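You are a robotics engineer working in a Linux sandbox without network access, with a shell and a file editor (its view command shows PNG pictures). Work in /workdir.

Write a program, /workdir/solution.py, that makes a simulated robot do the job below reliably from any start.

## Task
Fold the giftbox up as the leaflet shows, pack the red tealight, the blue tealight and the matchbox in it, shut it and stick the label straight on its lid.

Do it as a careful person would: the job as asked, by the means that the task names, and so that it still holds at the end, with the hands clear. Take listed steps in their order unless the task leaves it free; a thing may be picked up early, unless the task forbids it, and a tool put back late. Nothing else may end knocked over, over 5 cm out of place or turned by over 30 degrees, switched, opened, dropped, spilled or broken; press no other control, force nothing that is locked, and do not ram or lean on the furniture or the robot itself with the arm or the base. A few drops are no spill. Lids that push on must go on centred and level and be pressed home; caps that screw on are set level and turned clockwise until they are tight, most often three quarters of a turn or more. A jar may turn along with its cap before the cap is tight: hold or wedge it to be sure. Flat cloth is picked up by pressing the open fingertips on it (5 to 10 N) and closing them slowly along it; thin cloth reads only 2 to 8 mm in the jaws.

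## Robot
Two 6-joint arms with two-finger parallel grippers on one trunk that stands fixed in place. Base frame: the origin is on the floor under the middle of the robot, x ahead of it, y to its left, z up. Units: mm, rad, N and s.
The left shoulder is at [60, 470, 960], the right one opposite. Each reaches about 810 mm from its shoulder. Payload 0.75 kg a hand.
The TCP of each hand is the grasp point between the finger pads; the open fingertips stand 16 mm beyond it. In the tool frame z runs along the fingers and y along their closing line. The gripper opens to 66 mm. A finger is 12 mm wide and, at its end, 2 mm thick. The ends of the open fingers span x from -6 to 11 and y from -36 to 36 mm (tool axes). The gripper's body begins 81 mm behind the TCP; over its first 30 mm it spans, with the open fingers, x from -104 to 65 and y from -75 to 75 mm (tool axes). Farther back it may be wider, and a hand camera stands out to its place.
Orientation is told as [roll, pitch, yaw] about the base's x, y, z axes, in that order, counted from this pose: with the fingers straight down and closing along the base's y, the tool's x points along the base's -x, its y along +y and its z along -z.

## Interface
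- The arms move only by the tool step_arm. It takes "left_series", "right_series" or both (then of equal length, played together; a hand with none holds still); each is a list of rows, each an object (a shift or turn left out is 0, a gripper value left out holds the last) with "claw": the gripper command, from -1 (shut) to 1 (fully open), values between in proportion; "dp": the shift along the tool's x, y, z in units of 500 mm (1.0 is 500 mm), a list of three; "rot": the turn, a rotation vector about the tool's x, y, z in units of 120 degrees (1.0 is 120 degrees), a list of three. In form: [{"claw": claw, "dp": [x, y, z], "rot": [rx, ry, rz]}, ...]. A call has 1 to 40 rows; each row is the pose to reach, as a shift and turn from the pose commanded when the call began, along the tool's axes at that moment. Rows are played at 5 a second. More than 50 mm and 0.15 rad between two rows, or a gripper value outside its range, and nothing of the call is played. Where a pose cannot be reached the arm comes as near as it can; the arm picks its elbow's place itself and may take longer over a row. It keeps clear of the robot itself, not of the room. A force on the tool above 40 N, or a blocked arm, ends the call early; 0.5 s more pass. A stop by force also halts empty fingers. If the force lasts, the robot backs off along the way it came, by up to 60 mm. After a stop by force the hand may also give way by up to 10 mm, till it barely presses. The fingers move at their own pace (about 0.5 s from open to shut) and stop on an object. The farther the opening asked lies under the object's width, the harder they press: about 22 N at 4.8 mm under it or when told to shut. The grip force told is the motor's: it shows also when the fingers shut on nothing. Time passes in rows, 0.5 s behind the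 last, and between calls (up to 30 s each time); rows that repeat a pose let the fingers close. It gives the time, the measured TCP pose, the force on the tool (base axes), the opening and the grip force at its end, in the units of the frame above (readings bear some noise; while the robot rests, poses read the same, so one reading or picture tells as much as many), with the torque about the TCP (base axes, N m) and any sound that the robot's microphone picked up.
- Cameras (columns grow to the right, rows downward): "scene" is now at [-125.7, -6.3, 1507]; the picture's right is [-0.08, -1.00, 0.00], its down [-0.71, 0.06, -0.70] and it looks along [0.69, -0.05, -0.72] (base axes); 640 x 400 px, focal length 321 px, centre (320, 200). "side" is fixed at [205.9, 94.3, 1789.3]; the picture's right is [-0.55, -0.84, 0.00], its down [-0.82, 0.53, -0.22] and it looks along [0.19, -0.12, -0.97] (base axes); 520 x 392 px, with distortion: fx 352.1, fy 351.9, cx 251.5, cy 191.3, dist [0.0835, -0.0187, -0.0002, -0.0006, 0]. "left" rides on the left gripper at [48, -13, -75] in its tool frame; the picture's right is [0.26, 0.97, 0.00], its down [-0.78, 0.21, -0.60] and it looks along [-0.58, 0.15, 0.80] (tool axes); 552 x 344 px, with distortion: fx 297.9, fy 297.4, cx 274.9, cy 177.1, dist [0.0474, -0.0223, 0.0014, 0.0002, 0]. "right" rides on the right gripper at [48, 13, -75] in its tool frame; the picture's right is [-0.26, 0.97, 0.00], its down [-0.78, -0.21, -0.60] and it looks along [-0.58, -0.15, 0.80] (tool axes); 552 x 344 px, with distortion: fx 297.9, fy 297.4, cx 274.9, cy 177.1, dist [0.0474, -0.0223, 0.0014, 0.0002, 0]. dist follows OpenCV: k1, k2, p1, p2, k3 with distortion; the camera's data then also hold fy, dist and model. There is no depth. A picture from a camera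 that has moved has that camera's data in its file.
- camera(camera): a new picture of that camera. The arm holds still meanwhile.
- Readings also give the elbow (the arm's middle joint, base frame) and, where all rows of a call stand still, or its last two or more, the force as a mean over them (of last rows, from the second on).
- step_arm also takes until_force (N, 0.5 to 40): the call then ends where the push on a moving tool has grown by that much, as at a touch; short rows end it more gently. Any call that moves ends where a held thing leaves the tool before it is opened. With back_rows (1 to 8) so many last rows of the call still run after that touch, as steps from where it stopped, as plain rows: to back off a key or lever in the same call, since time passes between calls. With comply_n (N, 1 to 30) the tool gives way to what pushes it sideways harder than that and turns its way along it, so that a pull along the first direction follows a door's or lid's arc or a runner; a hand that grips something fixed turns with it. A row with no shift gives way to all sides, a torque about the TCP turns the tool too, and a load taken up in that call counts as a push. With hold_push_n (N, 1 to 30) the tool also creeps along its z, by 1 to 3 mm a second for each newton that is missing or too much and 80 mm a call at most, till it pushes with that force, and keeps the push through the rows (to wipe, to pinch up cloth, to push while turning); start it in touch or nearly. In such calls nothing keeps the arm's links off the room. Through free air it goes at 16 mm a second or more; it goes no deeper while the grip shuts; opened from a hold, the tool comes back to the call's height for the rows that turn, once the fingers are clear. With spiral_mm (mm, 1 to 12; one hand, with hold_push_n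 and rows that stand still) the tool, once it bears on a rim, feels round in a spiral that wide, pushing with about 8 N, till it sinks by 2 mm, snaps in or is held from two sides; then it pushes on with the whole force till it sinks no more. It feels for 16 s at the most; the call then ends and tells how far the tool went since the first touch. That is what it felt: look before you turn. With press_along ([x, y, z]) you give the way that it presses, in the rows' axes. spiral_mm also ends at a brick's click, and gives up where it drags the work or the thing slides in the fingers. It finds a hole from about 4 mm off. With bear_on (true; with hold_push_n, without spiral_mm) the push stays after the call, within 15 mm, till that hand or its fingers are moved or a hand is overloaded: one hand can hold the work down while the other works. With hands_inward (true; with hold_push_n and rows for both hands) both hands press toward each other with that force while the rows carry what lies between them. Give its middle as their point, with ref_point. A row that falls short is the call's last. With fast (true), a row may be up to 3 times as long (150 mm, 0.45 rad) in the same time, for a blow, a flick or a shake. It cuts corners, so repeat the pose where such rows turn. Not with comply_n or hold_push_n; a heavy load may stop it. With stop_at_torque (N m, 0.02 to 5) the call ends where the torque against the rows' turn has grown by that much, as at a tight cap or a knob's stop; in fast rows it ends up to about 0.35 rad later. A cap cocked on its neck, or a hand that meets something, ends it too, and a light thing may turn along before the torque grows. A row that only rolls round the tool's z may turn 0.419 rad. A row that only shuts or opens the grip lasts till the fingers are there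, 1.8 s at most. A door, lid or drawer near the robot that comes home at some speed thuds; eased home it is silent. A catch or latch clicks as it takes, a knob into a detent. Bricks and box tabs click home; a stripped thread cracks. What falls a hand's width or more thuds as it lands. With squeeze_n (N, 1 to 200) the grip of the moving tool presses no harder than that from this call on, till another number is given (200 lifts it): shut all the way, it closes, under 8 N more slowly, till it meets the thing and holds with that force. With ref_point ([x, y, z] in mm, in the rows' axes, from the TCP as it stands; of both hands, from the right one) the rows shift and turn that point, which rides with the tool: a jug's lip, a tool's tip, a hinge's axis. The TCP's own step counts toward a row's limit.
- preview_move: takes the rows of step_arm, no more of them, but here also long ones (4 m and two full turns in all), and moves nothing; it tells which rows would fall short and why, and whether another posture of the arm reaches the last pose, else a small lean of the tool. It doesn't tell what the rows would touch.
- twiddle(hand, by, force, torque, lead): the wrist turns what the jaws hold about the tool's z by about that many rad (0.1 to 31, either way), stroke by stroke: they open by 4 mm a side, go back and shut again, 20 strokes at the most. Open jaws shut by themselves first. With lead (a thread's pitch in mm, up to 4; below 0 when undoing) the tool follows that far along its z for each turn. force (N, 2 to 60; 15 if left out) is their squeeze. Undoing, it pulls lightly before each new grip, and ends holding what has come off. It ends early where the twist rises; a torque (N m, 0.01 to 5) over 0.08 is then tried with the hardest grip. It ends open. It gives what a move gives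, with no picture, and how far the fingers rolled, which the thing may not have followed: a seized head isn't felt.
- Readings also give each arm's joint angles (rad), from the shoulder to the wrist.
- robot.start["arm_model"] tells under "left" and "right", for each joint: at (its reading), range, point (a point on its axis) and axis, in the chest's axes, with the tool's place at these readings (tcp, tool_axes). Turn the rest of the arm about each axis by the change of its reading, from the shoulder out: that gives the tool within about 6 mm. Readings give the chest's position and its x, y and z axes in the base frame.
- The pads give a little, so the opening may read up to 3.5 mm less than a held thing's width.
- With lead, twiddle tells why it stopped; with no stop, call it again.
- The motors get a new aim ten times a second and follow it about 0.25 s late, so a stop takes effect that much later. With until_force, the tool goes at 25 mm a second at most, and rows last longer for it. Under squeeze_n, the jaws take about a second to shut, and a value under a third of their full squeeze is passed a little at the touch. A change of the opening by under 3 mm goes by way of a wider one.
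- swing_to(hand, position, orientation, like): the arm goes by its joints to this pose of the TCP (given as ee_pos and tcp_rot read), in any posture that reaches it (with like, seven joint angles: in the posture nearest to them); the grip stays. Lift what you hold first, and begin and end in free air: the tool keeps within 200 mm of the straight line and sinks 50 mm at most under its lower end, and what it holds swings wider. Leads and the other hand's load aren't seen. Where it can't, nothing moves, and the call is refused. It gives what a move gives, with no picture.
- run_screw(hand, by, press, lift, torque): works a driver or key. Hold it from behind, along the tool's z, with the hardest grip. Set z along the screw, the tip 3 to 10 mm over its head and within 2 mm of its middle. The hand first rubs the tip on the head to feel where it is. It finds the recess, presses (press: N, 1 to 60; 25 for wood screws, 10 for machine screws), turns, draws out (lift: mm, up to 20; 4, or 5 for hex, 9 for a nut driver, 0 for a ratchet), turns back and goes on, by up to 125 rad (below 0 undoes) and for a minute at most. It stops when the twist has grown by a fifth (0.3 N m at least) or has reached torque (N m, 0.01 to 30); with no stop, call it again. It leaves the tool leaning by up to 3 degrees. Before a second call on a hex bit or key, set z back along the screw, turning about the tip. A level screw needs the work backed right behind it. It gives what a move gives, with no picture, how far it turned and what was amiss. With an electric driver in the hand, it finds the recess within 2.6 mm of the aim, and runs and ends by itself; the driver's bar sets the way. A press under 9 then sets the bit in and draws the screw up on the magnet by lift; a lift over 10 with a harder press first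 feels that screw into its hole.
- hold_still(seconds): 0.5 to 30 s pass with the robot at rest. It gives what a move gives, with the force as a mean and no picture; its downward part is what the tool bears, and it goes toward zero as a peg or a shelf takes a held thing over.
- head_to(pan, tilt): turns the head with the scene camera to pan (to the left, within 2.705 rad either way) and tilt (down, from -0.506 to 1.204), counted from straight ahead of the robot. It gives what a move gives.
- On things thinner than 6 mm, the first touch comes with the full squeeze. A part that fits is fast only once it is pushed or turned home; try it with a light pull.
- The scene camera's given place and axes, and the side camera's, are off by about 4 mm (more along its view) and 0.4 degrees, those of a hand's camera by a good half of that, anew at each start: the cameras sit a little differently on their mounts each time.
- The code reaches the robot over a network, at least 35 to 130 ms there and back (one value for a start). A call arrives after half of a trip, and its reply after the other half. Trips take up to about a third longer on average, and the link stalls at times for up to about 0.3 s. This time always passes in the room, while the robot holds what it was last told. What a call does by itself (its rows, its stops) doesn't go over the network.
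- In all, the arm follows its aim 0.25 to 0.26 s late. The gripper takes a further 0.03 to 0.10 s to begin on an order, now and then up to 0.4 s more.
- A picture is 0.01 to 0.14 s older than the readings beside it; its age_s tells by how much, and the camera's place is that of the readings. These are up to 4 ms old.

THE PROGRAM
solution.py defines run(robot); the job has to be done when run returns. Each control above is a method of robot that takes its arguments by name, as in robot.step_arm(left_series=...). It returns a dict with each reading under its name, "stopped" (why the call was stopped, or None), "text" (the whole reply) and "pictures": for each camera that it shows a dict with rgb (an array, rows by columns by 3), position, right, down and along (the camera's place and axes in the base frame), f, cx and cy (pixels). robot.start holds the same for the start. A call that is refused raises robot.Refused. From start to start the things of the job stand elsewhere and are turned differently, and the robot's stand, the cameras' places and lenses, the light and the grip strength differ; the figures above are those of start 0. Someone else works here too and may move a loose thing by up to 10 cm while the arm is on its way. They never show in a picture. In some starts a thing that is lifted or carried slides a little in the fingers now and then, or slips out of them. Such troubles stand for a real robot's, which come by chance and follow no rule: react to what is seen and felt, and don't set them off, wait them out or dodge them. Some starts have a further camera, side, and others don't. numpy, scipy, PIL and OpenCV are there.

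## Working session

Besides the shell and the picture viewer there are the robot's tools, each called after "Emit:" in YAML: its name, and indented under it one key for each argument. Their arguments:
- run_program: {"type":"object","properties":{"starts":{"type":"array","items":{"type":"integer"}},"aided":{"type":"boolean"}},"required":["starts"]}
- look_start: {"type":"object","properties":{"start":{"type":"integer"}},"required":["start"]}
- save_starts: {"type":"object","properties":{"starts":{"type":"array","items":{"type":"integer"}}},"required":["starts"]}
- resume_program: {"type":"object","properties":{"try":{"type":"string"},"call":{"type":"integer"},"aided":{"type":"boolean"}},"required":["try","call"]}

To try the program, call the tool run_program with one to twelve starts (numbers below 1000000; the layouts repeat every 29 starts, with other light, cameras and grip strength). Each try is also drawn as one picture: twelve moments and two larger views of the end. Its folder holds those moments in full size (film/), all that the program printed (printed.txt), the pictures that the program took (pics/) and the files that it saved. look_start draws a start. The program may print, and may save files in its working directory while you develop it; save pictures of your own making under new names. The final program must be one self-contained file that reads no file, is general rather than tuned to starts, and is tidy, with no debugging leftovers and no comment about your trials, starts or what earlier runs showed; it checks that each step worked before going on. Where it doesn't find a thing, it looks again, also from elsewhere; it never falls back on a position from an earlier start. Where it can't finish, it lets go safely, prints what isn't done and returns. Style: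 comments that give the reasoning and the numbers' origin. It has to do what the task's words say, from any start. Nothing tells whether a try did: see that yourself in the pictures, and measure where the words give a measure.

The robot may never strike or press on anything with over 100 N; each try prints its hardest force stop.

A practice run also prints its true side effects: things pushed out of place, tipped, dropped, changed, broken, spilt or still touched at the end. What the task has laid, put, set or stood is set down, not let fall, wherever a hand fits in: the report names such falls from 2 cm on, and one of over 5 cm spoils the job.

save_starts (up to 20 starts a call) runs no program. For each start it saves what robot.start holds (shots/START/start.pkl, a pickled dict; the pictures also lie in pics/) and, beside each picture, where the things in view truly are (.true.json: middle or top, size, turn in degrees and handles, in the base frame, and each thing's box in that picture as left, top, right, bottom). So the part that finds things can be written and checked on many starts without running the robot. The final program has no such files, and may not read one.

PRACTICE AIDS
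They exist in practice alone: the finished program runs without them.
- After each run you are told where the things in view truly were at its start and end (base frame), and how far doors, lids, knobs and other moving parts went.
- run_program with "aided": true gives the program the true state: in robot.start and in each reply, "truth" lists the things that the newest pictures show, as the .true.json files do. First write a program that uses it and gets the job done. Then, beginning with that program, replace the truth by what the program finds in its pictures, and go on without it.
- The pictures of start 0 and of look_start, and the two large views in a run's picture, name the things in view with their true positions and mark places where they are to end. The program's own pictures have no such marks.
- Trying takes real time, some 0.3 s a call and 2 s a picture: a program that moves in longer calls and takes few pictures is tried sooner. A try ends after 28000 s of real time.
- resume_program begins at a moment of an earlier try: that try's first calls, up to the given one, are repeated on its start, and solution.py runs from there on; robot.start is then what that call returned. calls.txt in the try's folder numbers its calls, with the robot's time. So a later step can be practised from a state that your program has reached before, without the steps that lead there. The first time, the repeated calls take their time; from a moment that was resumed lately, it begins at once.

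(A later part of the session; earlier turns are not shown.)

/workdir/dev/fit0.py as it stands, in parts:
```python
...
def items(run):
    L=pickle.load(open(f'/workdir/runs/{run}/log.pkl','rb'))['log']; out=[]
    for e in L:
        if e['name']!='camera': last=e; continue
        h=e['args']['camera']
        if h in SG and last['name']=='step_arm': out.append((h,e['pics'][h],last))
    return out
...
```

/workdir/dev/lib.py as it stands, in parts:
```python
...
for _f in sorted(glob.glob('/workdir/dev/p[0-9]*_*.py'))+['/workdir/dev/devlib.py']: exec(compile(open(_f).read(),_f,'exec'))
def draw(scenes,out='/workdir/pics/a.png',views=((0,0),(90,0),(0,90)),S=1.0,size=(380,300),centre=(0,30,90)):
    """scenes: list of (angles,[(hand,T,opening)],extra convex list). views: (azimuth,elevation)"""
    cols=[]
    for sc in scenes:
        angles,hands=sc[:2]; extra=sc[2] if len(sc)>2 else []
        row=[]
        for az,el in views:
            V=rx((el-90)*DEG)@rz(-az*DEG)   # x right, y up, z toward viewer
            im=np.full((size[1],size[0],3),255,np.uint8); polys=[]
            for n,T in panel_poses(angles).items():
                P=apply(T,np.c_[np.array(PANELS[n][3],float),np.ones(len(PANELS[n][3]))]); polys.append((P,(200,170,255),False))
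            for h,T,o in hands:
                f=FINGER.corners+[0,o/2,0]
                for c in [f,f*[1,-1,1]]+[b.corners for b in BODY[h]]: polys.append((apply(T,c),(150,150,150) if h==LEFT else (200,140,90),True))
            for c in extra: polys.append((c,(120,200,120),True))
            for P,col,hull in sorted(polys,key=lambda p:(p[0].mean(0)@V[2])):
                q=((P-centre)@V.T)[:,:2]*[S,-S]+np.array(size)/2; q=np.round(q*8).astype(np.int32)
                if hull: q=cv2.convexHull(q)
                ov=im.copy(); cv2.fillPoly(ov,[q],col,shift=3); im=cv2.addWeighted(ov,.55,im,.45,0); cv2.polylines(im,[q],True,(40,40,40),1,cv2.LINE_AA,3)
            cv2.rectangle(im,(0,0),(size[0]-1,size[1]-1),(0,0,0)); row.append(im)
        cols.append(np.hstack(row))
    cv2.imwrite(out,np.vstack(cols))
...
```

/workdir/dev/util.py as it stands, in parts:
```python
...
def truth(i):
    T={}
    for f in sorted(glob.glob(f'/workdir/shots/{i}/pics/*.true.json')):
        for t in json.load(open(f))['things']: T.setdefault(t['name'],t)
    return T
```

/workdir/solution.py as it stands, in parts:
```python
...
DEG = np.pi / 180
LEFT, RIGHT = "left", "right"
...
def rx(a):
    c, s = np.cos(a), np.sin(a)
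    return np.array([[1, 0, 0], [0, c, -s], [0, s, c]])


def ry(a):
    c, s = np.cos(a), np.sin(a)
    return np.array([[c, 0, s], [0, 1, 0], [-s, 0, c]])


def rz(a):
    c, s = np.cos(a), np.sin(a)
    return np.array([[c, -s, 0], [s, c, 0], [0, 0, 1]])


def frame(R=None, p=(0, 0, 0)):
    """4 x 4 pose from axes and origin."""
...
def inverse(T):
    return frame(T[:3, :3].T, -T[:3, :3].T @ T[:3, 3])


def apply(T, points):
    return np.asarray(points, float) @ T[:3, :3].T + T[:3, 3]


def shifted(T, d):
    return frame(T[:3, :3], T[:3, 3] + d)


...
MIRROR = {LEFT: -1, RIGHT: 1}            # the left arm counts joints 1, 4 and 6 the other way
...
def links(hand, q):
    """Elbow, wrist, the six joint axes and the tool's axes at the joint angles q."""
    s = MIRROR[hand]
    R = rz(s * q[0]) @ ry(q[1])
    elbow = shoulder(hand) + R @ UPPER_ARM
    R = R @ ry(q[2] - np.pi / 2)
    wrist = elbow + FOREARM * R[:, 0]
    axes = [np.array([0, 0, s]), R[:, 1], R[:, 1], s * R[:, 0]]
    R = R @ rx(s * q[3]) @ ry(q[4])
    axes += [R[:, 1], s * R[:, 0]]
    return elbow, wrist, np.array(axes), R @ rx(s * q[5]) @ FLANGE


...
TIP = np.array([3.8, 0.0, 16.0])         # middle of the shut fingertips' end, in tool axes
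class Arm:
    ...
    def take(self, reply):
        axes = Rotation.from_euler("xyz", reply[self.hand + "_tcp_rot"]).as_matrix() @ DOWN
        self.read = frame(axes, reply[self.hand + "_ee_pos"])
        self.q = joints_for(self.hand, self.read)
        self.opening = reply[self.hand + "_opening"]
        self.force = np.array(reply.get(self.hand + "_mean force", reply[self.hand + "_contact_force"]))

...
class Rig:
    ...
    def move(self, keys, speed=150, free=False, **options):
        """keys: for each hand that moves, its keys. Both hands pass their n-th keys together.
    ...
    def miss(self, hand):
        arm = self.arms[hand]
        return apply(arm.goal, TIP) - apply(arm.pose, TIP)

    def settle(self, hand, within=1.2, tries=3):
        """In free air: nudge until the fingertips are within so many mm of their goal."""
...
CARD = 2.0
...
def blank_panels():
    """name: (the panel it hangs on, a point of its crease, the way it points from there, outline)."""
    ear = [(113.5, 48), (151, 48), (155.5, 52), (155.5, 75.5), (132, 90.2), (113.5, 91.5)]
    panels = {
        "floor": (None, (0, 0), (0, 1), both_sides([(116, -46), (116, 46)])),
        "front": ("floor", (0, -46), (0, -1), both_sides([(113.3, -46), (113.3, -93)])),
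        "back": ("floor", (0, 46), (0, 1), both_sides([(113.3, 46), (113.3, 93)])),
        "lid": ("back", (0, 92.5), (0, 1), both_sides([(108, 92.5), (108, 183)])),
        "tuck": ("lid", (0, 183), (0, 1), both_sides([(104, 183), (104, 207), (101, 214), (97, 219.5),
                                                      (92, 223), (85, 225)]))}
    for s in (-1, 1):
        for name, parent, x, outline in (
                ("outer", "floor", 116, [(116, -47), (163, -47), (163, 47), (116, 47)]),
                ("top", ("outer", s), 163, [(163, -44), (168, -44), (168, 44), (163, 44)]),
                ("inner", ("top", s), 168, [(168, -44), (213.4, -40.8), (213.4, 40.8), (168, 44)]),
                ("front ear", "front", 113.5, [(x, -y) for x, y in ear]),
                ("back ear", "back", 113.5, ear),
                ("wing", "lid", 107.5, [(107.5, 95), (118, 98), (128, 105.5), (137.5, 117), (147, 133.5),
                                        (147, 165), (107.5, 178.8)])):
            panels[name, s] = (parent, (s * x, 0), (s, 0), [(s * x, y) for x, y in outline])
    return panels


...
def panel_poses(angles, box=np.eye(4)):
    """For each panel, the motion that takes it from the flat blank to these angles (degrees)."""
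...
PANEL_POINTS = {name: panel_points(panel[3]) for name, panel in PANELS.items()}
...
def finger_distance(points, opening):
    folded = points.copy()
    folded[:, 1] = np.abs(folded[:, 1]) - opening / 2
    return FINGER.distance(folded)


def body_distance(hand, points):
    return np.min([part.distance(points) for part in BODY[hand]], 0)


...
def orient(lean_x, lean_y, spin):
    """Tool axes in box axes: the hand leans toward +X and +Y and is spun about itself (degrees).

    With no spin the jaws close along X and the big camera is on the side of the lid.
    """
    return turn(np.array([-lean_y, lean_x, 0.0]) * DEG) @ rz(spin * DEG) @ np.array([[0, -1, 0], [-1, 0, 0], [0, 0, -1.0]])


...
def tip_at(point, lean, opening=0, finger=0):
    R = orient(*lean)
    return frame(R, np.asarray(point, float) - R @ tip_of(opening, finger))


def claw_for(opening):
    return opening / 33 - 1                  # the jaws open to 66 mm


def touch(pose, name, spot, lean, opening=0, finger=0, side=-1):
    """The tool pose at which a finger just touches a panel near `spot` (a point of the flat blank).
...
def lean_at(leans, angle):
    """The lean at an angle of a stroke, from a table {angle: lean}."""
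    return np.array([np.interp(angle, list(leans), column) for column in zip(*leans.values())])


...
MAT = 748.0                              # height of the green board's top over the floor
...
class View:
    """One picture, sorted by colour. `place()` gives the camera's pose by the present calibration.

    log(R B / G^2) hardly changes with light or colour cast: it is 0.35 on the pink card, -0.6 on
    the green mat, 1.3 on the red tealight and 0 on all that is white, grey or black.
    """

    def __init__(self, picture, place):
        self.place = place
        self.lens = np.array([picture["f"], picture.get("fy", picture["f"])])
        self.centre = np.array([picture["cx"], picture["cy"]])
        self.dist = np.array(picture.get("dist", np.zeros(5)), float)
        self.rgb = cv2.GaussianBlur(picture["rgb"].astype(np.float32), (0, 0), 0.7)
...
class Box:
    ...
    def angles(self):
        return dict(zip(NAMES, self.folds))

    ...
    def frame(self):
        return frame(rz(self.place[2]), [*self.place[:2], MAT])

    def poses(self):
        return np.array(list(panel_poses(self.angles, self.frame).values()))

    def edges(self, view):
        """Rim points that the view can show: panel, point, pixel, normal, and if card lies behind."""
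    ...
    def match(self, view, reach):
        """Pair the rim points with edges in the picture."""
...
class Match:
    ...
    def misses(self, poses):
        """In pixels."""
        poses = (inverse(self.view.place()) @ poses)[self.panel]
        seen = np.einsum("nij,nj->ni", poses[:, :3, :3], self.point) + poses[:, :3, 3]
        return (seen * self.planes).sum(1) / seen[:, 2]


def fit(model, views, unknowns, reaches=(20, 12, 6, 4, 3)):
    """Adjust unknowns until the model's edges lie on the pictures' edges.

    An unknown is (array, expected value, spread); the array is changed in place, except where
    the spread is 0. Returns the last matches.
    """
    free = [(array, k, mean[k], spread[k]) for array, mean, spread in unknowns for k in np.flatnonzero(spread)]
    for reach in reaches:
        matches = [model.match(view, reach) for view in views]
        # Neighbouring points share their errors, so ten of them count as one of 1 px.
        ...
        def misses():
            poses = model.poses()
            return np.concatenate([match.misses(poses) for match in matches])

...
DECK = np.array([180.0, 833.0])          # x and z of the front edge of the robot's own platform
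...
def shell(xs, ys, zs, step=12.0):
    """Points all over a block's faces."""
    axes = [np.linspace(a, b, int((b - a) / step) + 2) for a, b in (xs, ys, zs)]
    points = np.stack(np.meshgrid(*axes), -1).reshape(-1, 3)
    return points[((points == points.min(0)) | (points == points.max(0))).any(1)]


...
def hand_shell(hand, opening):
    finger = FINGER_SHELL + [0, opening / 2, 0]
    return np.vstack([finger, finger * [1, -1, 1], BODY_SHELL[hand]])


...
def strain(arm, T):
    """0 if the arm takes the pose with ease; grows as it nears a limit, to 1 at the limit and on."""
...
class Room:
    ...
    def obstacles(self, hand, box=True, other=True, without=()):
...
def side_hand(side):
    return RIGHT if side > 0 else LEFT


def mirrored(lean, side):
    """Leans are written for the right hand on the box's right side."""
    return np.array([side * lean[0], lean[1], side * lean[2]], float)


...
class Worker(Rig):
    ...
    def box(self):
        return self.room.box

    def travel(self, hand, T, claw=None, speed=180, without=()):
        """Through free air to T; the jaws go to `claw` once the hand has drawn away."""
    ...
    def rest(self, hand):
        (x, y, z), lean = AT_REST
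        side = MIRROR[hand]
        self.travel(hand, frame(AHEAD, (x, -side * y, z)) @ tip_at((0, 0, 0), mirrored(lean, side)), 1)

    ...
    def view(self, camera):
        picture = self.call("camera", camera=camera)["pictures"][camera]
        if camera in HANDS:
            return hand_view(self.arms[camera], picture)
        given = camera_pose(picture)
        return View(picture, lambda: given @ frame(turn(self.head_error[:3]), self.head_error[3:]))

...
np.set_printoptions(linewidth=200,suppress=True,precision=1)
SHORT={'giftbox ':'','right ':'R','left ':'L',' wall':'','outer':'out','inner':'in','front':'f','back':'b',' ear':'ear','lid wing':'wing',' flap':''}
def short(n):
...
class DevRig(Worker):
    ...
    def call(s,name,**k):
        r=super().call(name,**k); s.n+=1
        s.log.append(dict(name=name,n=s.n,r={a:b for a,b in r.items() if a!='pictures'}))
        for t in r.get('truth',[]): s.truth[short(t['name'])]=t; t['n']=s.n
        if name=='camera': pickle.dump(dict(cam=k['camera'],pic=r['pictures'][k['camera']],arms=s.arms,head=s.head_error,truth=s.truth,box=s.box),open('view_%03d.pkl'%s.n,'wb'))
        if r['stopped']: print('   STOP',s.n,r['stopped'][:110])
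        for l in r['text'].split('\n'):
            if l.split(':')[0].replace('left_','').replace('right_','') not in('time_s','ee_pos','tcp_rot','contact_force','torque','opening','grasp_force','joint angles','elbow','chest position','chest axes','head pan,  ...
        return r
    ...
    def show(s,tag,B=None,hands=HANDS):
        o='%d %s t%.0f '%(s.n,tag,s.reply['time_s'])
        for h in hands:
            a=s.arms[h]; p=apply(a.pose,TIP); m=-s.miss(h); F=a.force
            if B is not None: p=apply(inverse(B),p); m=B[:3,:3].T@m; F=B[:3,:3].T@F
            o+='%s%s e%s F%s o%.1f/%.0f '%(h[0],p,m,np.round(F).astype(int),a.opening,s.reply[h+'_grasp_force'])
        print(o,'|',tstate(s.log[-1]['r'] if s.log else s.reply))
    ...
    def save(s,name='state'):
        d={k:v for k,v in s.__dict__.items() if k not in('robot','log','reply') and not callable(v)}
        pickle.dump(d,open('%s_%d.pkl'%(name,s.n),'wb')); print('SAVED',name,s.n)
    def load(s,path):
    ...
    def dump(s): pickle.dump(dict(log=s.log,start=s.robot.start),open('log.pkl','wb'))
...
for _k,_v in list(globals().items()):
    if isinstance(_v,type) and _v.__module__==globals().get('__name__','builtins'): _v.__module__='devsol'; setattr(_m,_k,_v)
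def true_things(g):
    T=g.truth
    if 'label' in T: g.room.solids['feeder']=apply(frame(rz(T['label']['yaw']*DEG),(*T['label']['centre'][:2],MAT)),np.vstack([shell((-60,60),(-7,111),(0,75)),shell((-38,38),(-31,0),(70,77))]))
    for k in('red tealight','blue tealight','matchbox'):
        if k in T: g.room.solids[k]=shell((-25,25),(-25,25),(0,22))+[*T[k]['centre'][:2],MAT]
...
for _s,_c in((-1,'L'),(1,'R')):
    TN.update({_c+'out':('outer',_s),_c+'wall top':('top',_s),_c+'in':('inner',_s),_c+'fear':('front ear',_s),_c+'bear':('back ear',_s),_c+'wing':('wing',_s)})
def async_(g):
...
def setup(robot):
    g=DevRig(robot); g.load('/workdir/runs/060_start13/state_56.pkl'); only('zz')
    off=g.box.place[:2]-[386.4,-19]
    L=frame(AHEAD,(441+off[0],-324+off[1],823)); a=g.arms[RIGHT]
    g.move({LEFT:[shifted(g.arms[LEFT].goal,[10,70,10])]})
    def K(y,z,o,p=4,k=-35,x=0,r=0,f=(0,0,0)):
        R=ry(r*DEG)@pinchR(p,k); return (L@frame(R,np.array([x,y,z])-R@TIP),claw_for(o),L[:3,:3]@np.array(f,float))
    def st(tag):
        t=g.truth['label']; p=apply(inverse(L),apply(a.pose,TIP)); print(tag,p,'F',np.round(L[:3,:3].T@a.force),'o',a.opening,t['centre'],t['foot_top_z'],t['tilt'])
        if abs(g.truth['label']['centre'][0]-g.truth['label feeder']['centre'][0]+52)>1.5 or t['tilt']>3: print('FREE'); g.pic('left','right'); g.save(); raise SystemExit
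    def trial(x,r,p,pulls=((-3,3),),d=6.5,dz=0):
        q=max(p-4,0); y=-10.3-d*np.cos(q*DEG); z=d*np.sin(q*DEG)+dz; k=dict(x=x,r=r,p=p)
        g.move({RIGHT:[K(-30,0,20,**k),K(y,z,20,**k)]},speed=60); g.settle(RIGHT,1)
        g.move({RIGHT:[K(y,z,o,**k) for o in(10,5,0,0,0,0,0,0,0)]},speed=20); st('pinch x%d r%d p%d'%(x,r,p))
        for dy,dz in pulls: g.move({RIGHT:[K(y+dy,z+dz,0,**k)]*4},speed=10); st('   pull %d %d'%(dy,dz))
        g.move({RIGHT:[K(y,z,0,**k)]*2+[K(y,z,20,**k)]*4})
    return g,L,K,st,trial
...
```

View /workdir/start0/pics/000_scene.png

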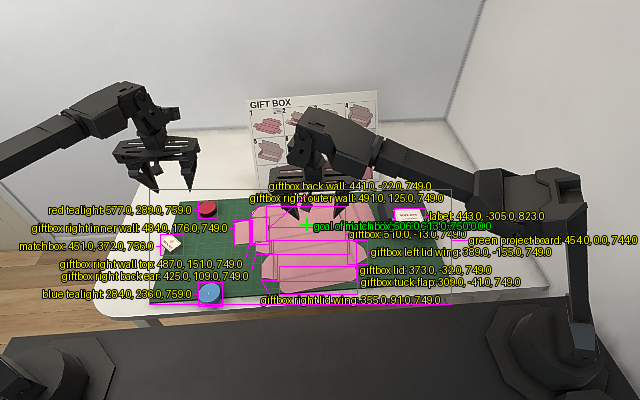

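```bash
cd /workdir/dev; cat > p9_fold.py <<'EOF'


# ---------------------------------------------------------------- folding the tray

def arc(start, end, step=8):
    """Angles from after `start` up to `end`."""
    return np.linspace(start, end, int(abs(end - start) / step) + 2)[1:]


def flap_angles(side, outer, bend, share=0.8):
    """A side flap with its outer wall at `outer`; `share` of the `bend` after it is in the top crease."""
    top = min(share * bend, 90)
    return {("outer", side): outer, ("top", side): top, ("inner", side): bend - top}


def flap_pose(side, outer, bend, share=0.8):
    return panel_poses(flap_angles(side, outer, bend, share))["inner", side]


def jaws_at(side, point, lean, skew=0, spin=0, width=0, finger=0, depth=0):
    """The pose for jaws that close across a side wall.

    The hand leans outward by `lean` and toward the front by `skew`. `point` (outward, Y, Z) is
    taken by the lower corner of the outer (1) or inner (-1) finger's pad, `depth` from its end.
    """
    R = ry(side * lean * DEG) @ rx(skew * DEG) @ orient(0, 0, side * spin)
    corner = -np.sign(R[2, 0]) * min(4.7, abs(skew))
    on_pad = TIP + [corner, finger * np.sign(side * R[0, 1]) * width / 2, -depth]
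    return frame(R, np.multiply(point, [side, 1, 1]) - R @ on_pad)


def flap_grip(side, outer, bend, skew, y=0, out=0):
    """The pose that pinches a flap's inner wall in its middle, or lies `out` mm short of that."""
    P = flap_pose(side, outer, bend)
    R = ry(side * (90 - outer - bend) * DEG) @ rx(skew * DEG) @ orient(0, 0, 0)
    return frame(R, apply(P, [side * 192, y, CARD / 2]) - R @ [4.5, 0, 12 + out])


def rolled(angle, y, T, lift=0):
    """T turned about the crease that runs along X at y, and lifted off the table a little."""
    pivot, R = np.array([0, y, CARD / 2]), rx(angle * DEG)
    return frame(R, pivot + R @ ([0, 0, lift] - pivot)) @ T


class Stroke:
    """A finger that pushes a panel round a crease.

    `spot` is where it touches, on the flat blank; `leans` tells the hand's lean at some angles.
    The leans are those that keep the hand farthest from the box, the table and the joints' limits.
    """

    def __init__(self, side, crease, panel, spot, leans, opening=0, finger=0):
        self.side, self.hand = side, side_hand(side)
        self.crease, self.panel, self.spot, self.leans = crease, panel, (side * spot[0], spot[1]), leans
        self.opening, self.finger = opening, side * finger

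    def key(self, box, angle, off=0, push=0):
        P = panel_poses({**box.angles, self.crease: angle})[self.panel]
        T = touch(P, self.panel, self.spot, mirrored(lean_at(self.leans, angle), self.side), self.opening, self.finger)
        return shifted(T, -off * P[:3, 2]), self.opening, push * P[:3, 2]


FRONT_STROKE = Stroke(-1, "front", "front", (35, -84),
                      {22: (13, -22, 93), 50: (17, -15, 93), 75: (20, -12, 92), 100: (20, -10, 92)}, 34, 1)
BACK_STROKE = Stroke(-1, "back", "tuck", (92, 195), {16: (55, -6, 89), 30: (58, -5, 86), 60: (55, 10, 64),
                                                     90: (32, 18, 66), 120: (17, 10, 63), 143: (12, 7, 64)})
EAR_LEANS = {"back ear": {0: (38, 15, 1), 35: (40, -8, 2), 70: (17, -11, 2), 105: (5, -21, -19), 142: (7, -31, -29)},
             "front ear": {0: (3, -17, 134), 50: (10, -12, 142), 100: (22, -4, 149), 142: (19, 3, 153)}}


class Folder(Worker):
    """Folds the blank into a tray.

    A crease springs back to about 0.6 of the angle that it was held at, once it has had some
    15 s to set, so whatever is to stand upright by itself is first bent to about 145 degrees.
    """

    def do(self, hand, keys, speed=60, **options):
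        """Move through keys in box axes: (pose, opening) or (pose, opening, push)."""
        B = self.box.frame
        return self.move({hand: [(B @ key[0], claw_for(key[1]), B[:3, :3] @ key[2] if key[2:] else None)
                                 for key in keys]}, speed, **options)

    def here(self, hand):
        """The pose that a hand was last sent to, in box axes."""
        return inverse(self.box.frame) @ self.arms[hand].goal

    def approach(self, hand, T, opening, coming_from):
        """To T (box axes), with the last bit from the given offset, and exactly."""
        self.travel(hand, self.box.frame @ shifted(T, coming_from), claw_for(opening))
        self.do(hand, [(T, opening)], 120, free=True)
        self.settle(hand)

    def withdraw(self, hand, *ways, opening=None, speed=100):
        T, opening = self.here(hand), 33 * (self.arms[hand].claw + 1) if opening is None else opening
        self.do(hand, [(T, opening)] + [(shifted(T, way), opening) for way in ways], speed)

    def wait(self, seconds):
        self.call("hold_still", seconds=seconds)

    def pin(self, hand, spot, lean, force=25):
        """Hold the card down with the shut fingertips; 25 N keep it from sliding under a stroke."""
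        T = tip_at((*spot, 4), mirrored(lean, MIRROR[hand]))
        self.approach(hand, shifted(T, [0, 0, 6]), 0, [0, 0, 12])
        self.do(hand, [(T, 0), (T, 0, [0, 0, -force])], 30)

    def unpin(self, hand):
        self.withdraw(hand, [0, 0, 18], speed=60)

    def sweep(self, stroke, start, end, speed=90, push=0):
        self.do(stroke.hand, [stroke.key(self.box, angle, push=push) for angle in arc(start, end)], speed)
        self.box[stroke.crease] = end

    def set_folds(self, angles):
        for name, angle in angles.items():
            self.box[name] = angle

    def pinch(self, hand, T):
        """Slide the jaws along the card that lies between them to T, and shut them."""
        self.do(hand, [(self.here(hand), 14)] * 3 + [(T, 14)], 100)
        self.settle(hand, 1.5, 2)
        self.do(hand, [(T, 0)] * 3)

    def crease_flap(self, side, skew):
        """Bend a flat side flap up at the crease on top of its outer wall.

        A finger that presses against the flap's end carries it up by friction, and the flap stays
        high enough for the 2 mm fingertip to get under it. Then that finger bends the inner wall
        up while the other holds the outer wall down, so that the right crease breaks.
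        """
        hand, inward = side_hand(side), np.array([-side, 0, 0])

        def key(x, z, lean, press=0, down=0):
            return jaws_at(side, (x, 0, z), lean, width=66, finger=1), 66, press * inward - [0, 0, down]

        self.approach(hand, key(220, 10, 12)[0], 66, [0, 0, 30])
        self.do(hand, [key(220, 1, 12), key(220, 1, 12, 0, 4), key(213, 1, 12, 2, 4), key(213, 1, 12, 6, 3),
                       key(213, 1, 12, 6, 3), key(213, 7, 12, 6), key(213, 7, 12), key(222, 7, 12)], 20)
        self.do(hand, [key(222, 7, 30), key(221, 1, 30), key(220, 1, 30, 0, 3)])
        self.do(hand, [key(208, 1, 30, 2, 3)], 20)
        self.note("under")
        keys = []
        for outer, bend, depth, width in ((7, 6, 8, 56), (13, 11, 8, 46), (18, 18, 10, 38)):
            x, _, z = apply(flap_pose(side, outer, bend, 0.5), [side * 215, 0, 0])
            keys.append((jaws_at(side, (side * x, 0, z), 30, width=width, finger=1, depth=depth), width))
        self.do(hand, keys, 40)
        self.note("lifted")
        self.do(hand, [(jaws_at(side, (x, 0, z), lean, share * skew, width=width, finger=1), width)
                       for x, z, lean, width, share in ((190, 22, 30, 32, 0.2), (178, 4, 30, 29, 0.4),
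                                                        (174, 2.5, 15, 24, 0.7), (172, 2.5, 0, 20, 1),
                                                        (170, 6, -10, 18, 1))], 50)
        self.set_folds(flap_angles(side, 0, 85))
        self.note("creased")

    def take_handle(self):
        """The left flap, bent up and pinched, is the handle by which the blank is moved and tilted."""
        self.pin(RIGHT, (20, 0), (25, 0, 0))
        self.crease_flap(-1, 0)
        self.pinch(LEFT, flap_grip(-1, 0, 85, -15, 15))
        self.note("handle")
        self.unpin(RIGHT)

    def drag(self, place):
        grip = self.here(LEFT)
        self.box.place[:] = place
        self.do(LEFT, [(grip, 0)], 50)
        self.note("dragged")

    def break_wall_creases(self):
        """No finger gets under the long walls. So each is held down while the rest is tilted up round it."""
        grip = self.here(LEFT)

        def tilt(start, end, y, lift=0):
            self.do(LEFT, [(rolled(angle, y, grip, lift), 0) for angle in arc(start, end)], 80)

        self.pin(RIGHT, (50, -75), (5, -10, 0))
        tilt(0, 52, -46, 2)
        self.wait(8)
        self.note("front tilt")
        tilt(52, 28, -46)
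        self.unpin(RIGHT)
        tilt(28, 0, -46)
        self.box["front"] = 26
        self.look()
        self.pin(RIGHT, (85, 78), (37, 10, 10))
        grip = flap_grip(-1, 0, 85, 42, -15)
        self.pinch(LEFT, grip)
        tilt(0, -62, 46, 2)
        self.wait(15)
        self.note("back tilt")
        tilt(-62, -36, 46)
        self.withdraw(RIGHT, [8, 0, 15], [90, 0, 90])
        tilt(-36, 0, 46)
        self.box["back"] = 34
        self.look()
        self.pin(RIGHT, (42, 18), (20, 0, -40))
        self.do(LEFT, [(self.here(LEFT), 66)] * 3)
        self.withdraw(LEFT, [-10, 0, 0], [-10, 0, 50])
        self.set_folds(flap_angles(-1, 0, 50))
        self.look()

    def raise_front(self):
        stroke, start = FRONT_STROKE, self.box["front"] - 2
        self.approach(LEFT, shifted(stroke.key(self.box, start)[0], [0, -6, 0]), stroke.opening, [0, 0, 25])
        self.sweep(stroke, start - 1, start, 30)
        self.sweep(stroke, start, 145, 70, push=2.3)
        self.wait(25)
        self.note("front held")
        self.sweep(stroke, 145, 72)
        self.withdraw(LEFT, [0, 0, 40])
        self.box["front"] = 85
        self.look()

    def raise_back(self):
        """The lid is the lever. As it comes over, the other hand has to move out from under it."""
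        stroke, start = BACK_STROKE, self.box["back"] - 3
        self.approach(LEFT, stroke.key(self.box, start, off=10)[0], 0, [-70, 0, 0])
        self.sweep(stroke, start, 42)
        self.unpin(RIGHT)
        self.pin(RIGHT, (190, 0), (20, 0, 60), 28)
        self.sweep(stroke, 42, 145)
        self.wait(25)
        self.note("back held")
        self.sweep(stroke, 145, 72)
        self.withdraw(LEFT, [-10, 15, 30])
        self.box["back"] = 83
        self.unpin(RIGHT)
        self.look()

    def hold_floor(self, side):
        """The hand that is not working on this side holds the floor down from the other end."""
        self.rest(side_hand(side))
        self.pin(side_hand(-side), (-side * 72, 8), (0, -20, 180))
        self.look()

    def fold_ear(self, name, side):
        stroke = Stroke(side, (name, side), (name, side), (146, 67 if name == "back ear" else -67), EAR_LEANS[name])
        self.approach(stroke.hand, stroke.key(self.box, 0, off=8)[0], 0, [side * 25, 0, 15])
        self.sweep(stroke, 0, 142, 80)
        self.wait(10)
        self.sweep(stroke, 142, 65)
        self.withdraw(stroke.hand, [side * 15, 0, 50])
        self.box[name, side] = 86
        self.look()

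    def right_walls(self, side):
        """Folding the ears pushes the long walls outward; a short push sets them upright again."""
        for stroke, way in ((Stroke(side, "front", "front", (100, -84), {0: (20, -18, 150)}), [0, -5, 40]),
                            (Stroke(side, "back", ("wing", side), (136, 150), {0: (35, 15, 0)}), [side * 40, 0, 10])):
            self.approach(stroke.hand, stroke.key(self.box, 62)[0], 0, way)
            self.sweep(stroke, 62, 94, 60)
            self.sweep(stroke, 94, 70, 60)
            self.withdraw(stroke.hand, way)
            self.box[stroke.crease] = 83
        self.look()

    def raise_outer(self, side):
        """With the bent-up inner wall between the jaws: pinch it and break the outer wall's crease."""
        hand, skew = side_hand(side), 24
        self.pinch(hand, flap_grip(side, 0, 72, skew))
        self.note("pinched")
        path = [(0, 72), (20, 60), (40, 50), (58, 41), (72, 32)]
        self.do(hand, [(flap_grip(side, *angles, skew), 0) for angles in path])
        self.wait(6)
        self.note("raised")
        self.do(hand, [(flap_grip(side, *angles, skew), 0) for angles in ((58, 38), (45, 40))])
        self.do(hand, [(flap_grip(side, 45, 40, skew), 20)] * 3 + [(flap_grip(side, 45, 40, skew, out=40), 20)])
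        self.set_folds(flap_angles(side, 42, 38))
        self.look()

    def reach_flap(self, side):
        """Get the open jaws over a flap that has been creased before."""
        hand = side_hand(side)
        outer, bend = self.box["outer", side], self.box["top", side] + self.box["inner", side]
        x, _, z = apply(flap_pose(side, outer, bend), [side * 215, 0, 0])
        T = jaws_at(side, (side * x + 8, 0, z - 8), 25, 14, width=44, finger=1)
        self.approach(hand, T, 44, [0, 0, 30])
        self.do(hand, [(shifted(T, [-side * 10, 0, -2]), 38), (flap_grip(side, 0, 68, 24), 14)], 40)

    def lock_side(self, side):
        """Roll the inner wall over the ears and squeeze it against the outer wall until its tab locks.

        The inner finger does the pushing, first with its back, then with its end, last with its
        pad, while the outer finger keeps the outer wall upright.
        """
        hand = side_hand(side)
        outer, bend = self.box["outer", side], self.box["top", side] + self.box["inner", side]

        def key(outer, bend, reach, lean, skew, spin, width=None, off=0):
            P = flap_pose(side, outer, bend, 0.9)
            x, _, z = apply(P, [side * (168 + reach), 0, -off])
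            width = width or (117.5 - side * x) / np.cos(lean * DEG)
            return jaws_at(side, (side * x, 0, z), lean, skew, spin, width, -1), width

        self.approach(hand, key(outer, bend, 34, 22, 8, 165, 56, 12)[0], 56, [side * 12, 0, 12])
        self.do(hand, [key(outer + (80 - outer) * min(1, 1.15 * u), bend + (100 - bend) * u ** 1.5,
                           34, 22 - 2 * u, 8 + 6 * u, 165, 56) for u in (0.3, 0.6, 0.8, 1)])
        self.note("pushed")
        self.do(hand, [key(90, 90, 26, 20, 14, 165)], 30)
        self.note("straddled")
        self.do(hand, [key(90, bend, reach, lean, 22 - 0.4 * lean, 180 - 0.75 * lean) for bend, reach, lean in (
            (105, 26, 18), (120, 26, 15), (135, 27, 12), (150, 29, 8), (165, 32, 4), (173, 34, 2), (180, 36, 0))], 25)
        self.note("down")
        T = self.here(hand)
        self.do(hand, [(T, 0)] * 15)
        self.note("squeezed")
        self.do(hand, [(T, 20)] * 4)
        self.withdraw(hand, [0, -25, 70])
        self.set_folds(flap_angles(side, 90, 180))
        self.look()
EOF
cat > mk.sh <<'EOF'
#!/bin/bash
cd /workdir/dev; (echo "import os; os.environ[\"OMP_NUM_THREADS\"]=os.environ[\"OPENBLAS_NUM_THREADS\"]=\"1\""; cat p[0-9a-z]_*.py dv.py $1) > ../solution.py; python3 -m py_compile ../solution.py
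EOF
cat > dv.py <<'EOF'


import pickle, time, sys, types
np.set_printoptions(linewidth=200,suppress=True,precision=1)
SHORT={'giftbox ':'','right ':'R','left ':'L',' wall':'','outer':'out','inner':'in','front':'f','back':'b',' ear':'ear','lid wing':'wing',' flap':''}
def short(n):
    for a,b in SHORT.items(): n=n.replace(a,b)
    return n
TN={'f':'front','b':'back','lid':'lid','tuck':'tuck'}
for _s,_c in((-1,'L'),(1,'R')):
    TN.update({_c+'out':('outer',_s),_c+'wall top':('top',_s),_c+'top':('top',_s),_c+'in':('inner',_s),_c+'fear':('front ear',_s),_c+'bear':('back ear',_s),_c+'wing':('wing',_s)})
TOP=[c for c in(globals().get(n) for n in('Job','Labeller','Closer','Packer','Folder')) if c][0]
class Dev(TOP):
    use_truth=True; pictures=('scene',); quiet=False; keep=None
    def __init__(s,robot):
        s.n=0; s.truth={}; s.shown={}; s.offset=np.zeros(3); s.worst={}; s.absorb(robot.start); super().__init__(robot)
    def absorb(s,r):
        for t in r.get('truth',[]): s.truth[short(t['name'])]=dict(t,n=s.n)
    def call(s,name,**k):
        r=super().call(name,**k); s.n+=1; s.absorb(r)
        if name=='camera': pickle.dump(dict(cam=k['camera'],pic=r['pictures'][k['camera']],arms=s.arms,head=s.head_error,truth=s.truth,box=s.box,offset=s.offset),open('view_%03d.pkl'%s.n,'wb'))
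        if r['stopped']: print('   STOP',s.n,r['stopped'][:110])
        for l in r['text'].split('\n'):
            if l.split(':')[0].replace('left_','').replace('right_','') not in('time_s','ee_pos','tcp_rot','contact_force','torque','opening','grasp_force','joint angles','elbow','chest position','chest axes','head pan, tilt','mean force','taken','stops so far') and 'joints allow' not in l and not l.startswith('stopped'): print('   TEXT',s.n,l[:160])
        return r
    def play(s,paths,*a,**k):
        s.last=list(paths); return super().play(paths,*a,**k)
    def pic(s,*cams):
        for c in cams: s.call('camera',camera=c)
    def tplace(s):
        t=s.truth['giftbox']; return np.r_[t['centre'][:2],t['yaw']*DEG]+s.offset
    def tfolds(s,age=1):
        o={n:s.truth[k]['now'] for k,n in TN.items() if k in s.truth and s.truth[k]['n']>=s.n-age}
        for c in 'LR':
            for k,n,y in((c+'bear','back',46),(c+'fear','front',-46)):
                if TN[k] in o and n not in o and 'pivot' in s.truth[k]:
                    ax=np.array(s.truth[k]['axis']); o[n]=np.degrees(np.arctan2(abs(ax[2]),np.sign(y)*ax[0]*np.sign(ax[2])))
        return o
    def changes(s):
        o=[]
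        for k,t in s.truth.items():
            if 'now' in t and abs(t['now']-s.shown.get(k,0))>1.5: o.append('%s %.0f'%(k.replace('wall ',''),t['now'])); s.shown[k]=t['now']
        if 'giftbox' in s.truth and s.box is not None:
            d=s.tplace()-s.box.place; d=np.r_[rz(-s.box.place[2])[:2,:2]@d[:2],(d[2]/DEG+180)%360-180]; t=s.truth['giftbox']
            if abs(d).max()>1.2 or t['tilt']: o.append('box off %s t%s'%(d,t['tilt']))
        return ', '.join(sorted(o))
    def note(s,*w,hands=None):
        o='%d %s t%.0f '%(s.n,' '.join(map(str,w)),s.reply['time_s']); B=np.eye(4) if s.box is None else s.box.frame
        for h in hands or getattr(s,'last',[]):
            a=s.arms[h]; o+='%s e%s F%s o%.1f '%(h[0],B[:3,:3].T@-s.miss(h),np.round(B[:3,:3].T@a.force).astype(int),a.opening)
        print(o,'|',s.changes())
    def look(s,*a,**k):
        if not s.use_truth: return s.real_look(*a,**k)
        s.pic(*s.pictures); s.note('look:',sys._getframe(1).f_code.co_name,hands=[])
        s.box.place[:]=s.tplace(); s.set_folds(s.tfolds(len(s.pictures)))
    def save(s,name='state'):
        d={k:v for k,v in s.__dict__.items() if k not in('robot','log','reply') and not callable(v)}
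        pickle.dump(d,open('%s_%d.pkl'%(name,s.n),'wb')); print('SAVED',name,s.n)
    def load(s,path):
        s.__dict__.update(pickle.load(open('/workdir/runs/'+path,'rb')))
        for a in s.arms.values(): a.band=np.clip(a.band,.6*a.BAND,1.5*a.BAND)
        return s
    def true_things(g):
        T=g.truth; d=np.r_[g.offset[:2],0]
        if 'label' in T: g.room.solids['feeder']=d+apply(frame(rz(T['label']['yaw']*DEG),(*T['label']['centre'][:2],MAT)),np.vstack([shell((-60,60),(-7,111),(0,75)),shell((-38,38),(-31,0),(70,77))]))
        for k in('red tealight','blue tealight','matchbox'):
            if k in T: g.room.solids[k]=d+shell((-25,25),(-25,25),(0,22))+[*T[k]['centre'][:2],MAT]
def gaps(g,hand,T,o,angles,name=None):
    out={}; P=panel_poses(angles,g.box.frame); C={n:apply(P[n],PANEL_POINTS[n]) for n in P}
    C['other']=g.room.obstacles(hand,box=False,without=list(g.room.solids)); C.update(g.room.solids)
    for n,p in C.items():
        p=((p-T[:3,3])@T[:3,:3]).astype(np.float32); p=p[(np.abs(p-[-20,0,-100])<[115,100,140]).all(1)]
        if len(p): out[n]=min(body_distance(hand,p).min(),99 if name and n in name else finger_distance(p,o).min())-1
    pts=apply(T,hand_shell(hand,o)); out['deck']=np.max(pts[:,::2]-DECK,axis=1).min()-10; out['mat']=pts[:,2].min()-MAT
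    out['strain']=10-10*strain(g.arms[hand],T)
    return out
def overlay(model,view,reach=3,S=1.0,flip=False):
    im=cv2.resize(view.rgb.clip(0,255).astype(np.uint8)[:,:,::-1],None,fx=S,fy=S,interpolation=cv2.INTER_CUBIC)
    _,_,uv,_,backed=model.edges(view); m=model.match(view,reach); ok=(m.weight>0)&(abs(m.misses(model.poses()))<1.5)
    for p,b,o,e in zip(uv,backed,ok,m.expected):
        c=(128,128,128) if not e else ((255,255,0) if b else (0,255,255)) if o else ((255,0,0) if b else (0,0,255))
        cv2.circle(im,tuple(np.round(((p+.5)*S-.5)*8).astype(int)),8,c,-1,cv2.LINE_AA,3)
    return im[::-1,::-1].copy() if flip else im
def tile(ims,cols,out='/workdir/pics/a.png'):
    H=max(i.shape[0] for i in ims);W=max(i.shape[1] for i in ims); M=np.zeros((H*((len(ims)+cols-1)//cols),W*cols,3),np.uint8)
    for k,i in enumerate(ims): M[k//cols*H:k//cols*H+i.shape[0],k%cols*W:k%cols*W+i.shape[1]]=i
    cv2.imwrite(out,M)
_cm=camera_mount
def camera_mount(hand,reply): return _cm(hand,reply) if hand in reply['pictures'] else None
_m=types.ModuleType('devsol'); sys.modules['devsol']=_m
for _k,_v in list(globals().items()):
    if isinstance(_v,type) and _v.__module__==globals().get('__name__','builtins'): _v.__module__='devsol'; setattr(_m,_k,_v)
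EOF
cat > f1.py <<'EOF'
def run(robot):
    g=Dev(robot).load('027_start13/state_42.pkl'); g.offset=np.r_[g.box.place[:2]-[386.4,-19],g.box.place[2]+90*DEG]; g.pictures=('scene','left','right')
    g.take_handle(); g.save()
    g.drag(g.box.place+[0,60,0]); g.look()
    g.break_wall_creases(); g.save()
    g.raise_front(); g.raise_back(); g.save()
    for side in(-1,1):
        g.hold_floor(side)
        g.fold_ear('back ear',side); g.fold_ear('front ear',side); g.save()
        if side<0: g.unpin(RIGHT)
    g.right_walls(1); g.save()
    g.crease_flap(1,22); g.wait(6); g.raise_outer(1); g.save()
    g.lock_side(1); g.save()
    g.unpin(LEFT); g.hold_floor(-1); g.save()
    g.reach_flap(-1); g.raise_outer(-1); g.lock_side(-1); g.save()
EOF
./mk.sh f1.py; cat lib.py | head -40; ls ../runs/027_start13
```

```text
import glob,os
for _f in sorted(glob.glob('/workdir/dev/p[0-9]*_*.py'))+['/workdir/dev/devlib.py']: exec(compile(open(_f).read(),_f,'exec'))
def draw(scenes,out='/workdir/pics/a.png',views=((0,0),(90,0),(0,90)),S=1.0,size=(380,300),centre=(0,30,90)):
    """scenes: list of (angles,[(hand,T,opening)],extra convex list). views: (azimuth,elevation)"""
    cols=[]
    for sc in scenes:
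        angles,hands=sc[:2]; extra=sc[2] if len(sc)>2 else []
        row=[]
        for az,el in views:
            V=rx((el-90)*DEG)@rz(-az*DEG)   # x right, y up, z toward viewer
            im=np.full((size[1],size[0],3),255,np.uint8); polys=[]
            for n,T in panel_poses(angles).items():
                P=apply(T,np.c_[np.array(PANELS[n][3],float),np.ones(len(PANELS[n][3]))]); polys.append((P,(200,170,255),False))
            for h,T,o in hands:
                f=FINGER.corners+[0,o/2,0]
                for c in [f,f*[1,-1,1]]+[b.corners for b in BODY[h]]: polys.append((apply(T,c),(150,150,150) if h==LEFT else (200,140,90),True))
            for c in extra: polys.append((c,(120,200,120),True))
            for P,col,hull in sorted(polys,key=lambda p:(p[0].mean(0)@V[2])):
                q=((P-centre)@V.T)[:,:2]*[S,-S]+np.array(size)/2; q=np.round(q*8).astype(np.int32)
                if hull: q=cv2.convexHull(q)
                ov=im.copy(); cv2.fillPoly(ov,[q],col,shift=3); im=cv2.addWeighted(ov,.55,im,.45,0); cv2.polylines(im,[q],True,(40,40,40),1,cv2.LINE_AA,3)
            cv2.rectangle(im,(0,0),(size[0]-1,size[1]-1),(0,0,0)); row.append(im)
        cols.append(np.hstack(row))
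    cv2.imwrite(out,np.vstack(cols))
def loadview(path,latest=None):
    d=pickle.load(open(path,'rb')); 
    if d['cam'] in HANDS:
        arm=d['arms'][d['cam']]
        if latest is not None: arm.error=latest['arms'][d['cam']].error
        d['view']=hand_view(arm,d['pic'])
    else:
        G=camera_pose(d['pic']); e=d['head']; d['view']=View(d['pic'],lambda:G@frame(turn(e[:3]),e[3:]))
    return d
def offline(start=4,state=None):
    class Fake: pass
    f=Fake(); f.start=pickle.load(open('/workdir/shots/%d/start.pkl'%start,'rb')); g=DevRig(f)
    if state: g.load(state)
    return g
calls.txt
film.png
printed.txt
solution.py
state_42.pkl
state_57.pkl
state_84.pkl
view_008.pkl
view_010.pkl
view_012.pkl
view_014.pkl
view_016.pkl
view_018.pkl
view_020.pkl
view_022.pkl
view_024.pkl
view_027.pkl
view_029.pkl
view_031.pkl
view_033.pkl
view_035.pkl
view_037.pkl
view_039.pkl
view_041.pkl
view_071.pkl
view_082.pkl
view_083.pkl
view_084.pkl
```

Emit:
resume_program:
  try: "027_start13"
  call: 42
  aided: true

```text
start 13: the program ran to its end; ended at 570 s after 246 calls; force stops 7, the hardest at 67 N; side effects: giftbox is still touched; picture: runs/070_start13/film.png
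truly, at the start (base frame, mm): giftbox middle [386.0, -19.0, 749.0], turned -90.0 degrees; red tealight middle [321.0, 325.0, 759.0], turned -3.0 degrees; giftbox inside top [390.0, -19.0, 750.0], turned -90.0 degrees; blue tealight middle [585.0, 296.0, 759.0], turned 100.0 degrees; matchbox middle [468.0, 309.0, 756.0], turned -104.0 degrees; label middle [441.0, -324.0, 823.0], turned -90.0 degrees; giftbox front wall middle [317.0, -19.0, 749.0], turned to 0.0 degrees (shut 90.0, open 0.0); giftbox right front ear middle [319.0, -152.0, 749.0], turned to -0.0 degrees (shut 90.0, open 0.0); giftbox right outer wall middle [387.0, -159.0, 749.0], turned to 0.0 degrees (shut 90.0, open 0.0); giftbox left inner wall middle [386.0, 171.0, 749.0], turned to -0.0 degrees (shut 90.0, open 0.0); giftbox right wall top middle [387.0, -185.0, 749.0], turned to -0.0 degrees (shut 90.0, open 0.0); giftbox left wall top middle [386.0, 146.0, 749.0], turned to -0.0 degrees (shut 90.0, open 0.0); giftbox right inner wall middle [387.0, -210.0, 749.0], turned to -0.0 degrees (shut 90.0, open 0.0); giftbox left outer wall middle [386.0, 120.0, 749.0], turned to 0.0 degrees (shut 90.0, open 0.0); giftbox back wall middle [456.0, -19.0, 749.0], turned to -0.0 degrees (shut 90.0, open 0.0); giftbox right back ear middle [454.0, -152.0, 749.0], turned to 0.0 degrees (shut 90.0, open 0.0)
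truly, at the end (base frame, mm): giftbox middle [404.0, 21.0, 749.0], turned -78.0 degrees; red tealight middle [322.0, 325.0, 759.0], turned -3.0 degrees; giftbox inside top [408.0, 22.0, 750.0], turned -78.0 degrees; blue tealight middle [586.0, 297.0, 759.0], turned 100.0 degrees; matchbox middle [469.0, 310.0, 756.0], turned -104.0 degrees; label middle [442.0, -324.0, 823.0], turned -90.0 degrees; green project board middle [452.0, -19.0, 744.0], turned -90.0 degrees; giftbox right outer wall middle [434.0, -115.0, 749.0], turned to 0.5 degrees (shut 90.0, open 0.0); giftbox left front ear middle [351.0, 128.0, 773.0], turned to 83.1 degrees (shut 90.0, open 0.0); giftbox right front ear middle [391.0, -117.0, 771.0], turned to 18.9 degrees (shut 90.0, open 0.0); giftbox front wall middle [357.0, 11.0, 772.0], turned to 84.4 degrees (shut 90.0, open 0.0); giftbox left inner wall middle [368.0, 185.0, 782.0], turned to 7.7 degrees (shut 90.0, open 0.0); giftbox back wall middle [469.0, 36.0, 759.0], turned to 25.2 degrees (shut 90.0, open 0.0); giftbox right back ear middle [496.0, -94.0, 758.0], turned to 0.5 degrees (shut 90.0, open 0.0); giftbox right wall top middle [439.0, -140.0, 749.0], turned to -0.0 degrees (shut 90.0, open 0.0); giftbox left outer wall middle [374.0, 157.0, 752.0], turned to 7.7 degrees (shut 90.0, open 0.0)
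truly, parts that move: giftbox front wall turns from 90 (shut) to 0 (open) degrees: 0 at the start, 0 to 141.3 on the way, 84.4 at the end; giftbox right front ear turns from 90 (shut) to 0 (open) degrees: -0 at the start, -7.8 to 31.1 on the way, 18.9 at the end; giftbox right outer wall turns from 90 (shut) to 0 (open) degrees: 0 at the start, -0.1 to 1.6 on the way, 0.5 at the end; giftbox left inner wall turns from 90 (shut) to 0 (open) degrees: -0 at the start, -0 to 22 on the way, 7.7 at the end; giftbox right wall top turns from 90 (shut) to 0 (open) degrees: -0 at the start, -1.3 to -0 on the way, -0 at the end; giftbox left wall top turns from 90 (shut) to 0 (open) degrees: -0 at the start, -0 to 123.7 on the way, 64.2 at the end; giftbox right inner wall turns from 90 (shut) to 0 (open) degrees: -0 at the start, -0.7 to 0.8 on the way, -0.1 at the end; giftbox left outer wall turns from 90 (shut) to 0 (open) degrees: 0 at the start, -0.1 to 33 on the way, 7.7 at the end
 | box off [-13.3  -0.1  -2. ] t0
238 look: raise_outer t479 r e[0.4 2.  2.1] F[-3  5 -2] o20.1  | box off [-13.3  -0.1  -2. ] t0
SAVED state 238
   STOP 239 stopped in row 31 (right hand): the force on the tool passed its limit at 40 N (the readings are from after th
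   TEXT 239 right hand out of reach, approached as far as the arm can: row 31 (row 31: joint 6 at its end (1 is at the shoulder); short by 8.0 mm and 0.017 rad)
   STOP 240 stopped in row 4 (right hand): the force on the tool passed its limit at 40 N (the readings are from after the
   TEXT 240 right hand out of reach, approached as far as the arm can: row 4 (row 4: joint 6 at its end (1 is at the shoulder); short by 11.0 mm and 0.017 rad)
242 pushed t491 r e[ 1.6  1.2 -0.4] F[ 4 -4  1] o55.7  | box off [0. 0. 0.] t1
243 straddled t492 r e[1.  0.4 0.1] F[ 3 -4  1] o34.9  | box off [0. 0. 0.] t1
244 down t499 r e[2.2 9.8 8.6] F[ 7 -3  8] o6.6  | 
245 squeezed t502 r e[1.7 9.4 8.2] F[ 2  2 10] o0.0  | 
250 look: lock_side t506 r e[ 0.7  1.7 -0.4] F[-4  4 -2] o19.8  | f 76
SAVED state 250
260 look: hold_floor t519 r e[-0.5  0.6  1.1] F[ 3 -2 21] o0.0  | box off [ 6.9 -1.3  2. ] t0
SAVED state 260
   TEXT 263 left hand out of reach, approached as far as the arm can: row 5 (row 5: the arm can't take that pose from this posture; short by 6.0 mm and 0.052 rad)
   TEXT 264 left hand out of reach, approached as far as the arm can: row 4 (row 4: the arm can't take that pose from this posture; short by 8.0 mm and 0.087 rad)
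   TEXT 266 left hand out of reach, approached as far as the arm can: row 1 (row 1: the arm can't take that pose from this posture; short by 6.0 mm and 0.052 rad)
266 pinched t527 l e[0. 0. 0.] F[0 1 1] o9.9  | Lout 7, Ltop 39
   TEXT 267 left hand out of reach, approached as far as the arm can: row 1 (row 1: the arm can't take that pose from this posture; short by 7.0 mm and 0.052 rad)
268 raised t535 l e[ 0.2 -0.  -0. ] F[1 0 0] o0.8  | Lin 16, Ltop 43
273 look: raise_outer t541 l e[ 0.1 -2.6 -4.9] F[ 4  2 -2] o19.8  | Lbear 35, Lin 7, Lout 33, Ltop 32
280 pushed t556 l e[10.6 -1.1 10.6] F[ 1 -1  6] o55.0  | Lbear 19, Lin 22, Lout -0, Ltop 116
281 straddled t557 l e[ 0.6 -2.2  0.1] F[-5 -3  2] o34.5  | Lfear 91, Lin 18, Lout 11, Ltop 124
282 down t563 l e[3.3 6.2 6.6] F[-3  0  7] o7.4  | Lfear 87, Lin 8, Lout 8, Ltop 64, f 92
283 squeezed t567 l e[2.4 6.8 5.7] F[1 2 7] o0.0  | Lfear 92
288 look: lock_side t570 l e[ 2.6 -1.1  4.3] F[ 4  1 -2] o20.3  | Lfear 83, f 84
SAVED state 288
```

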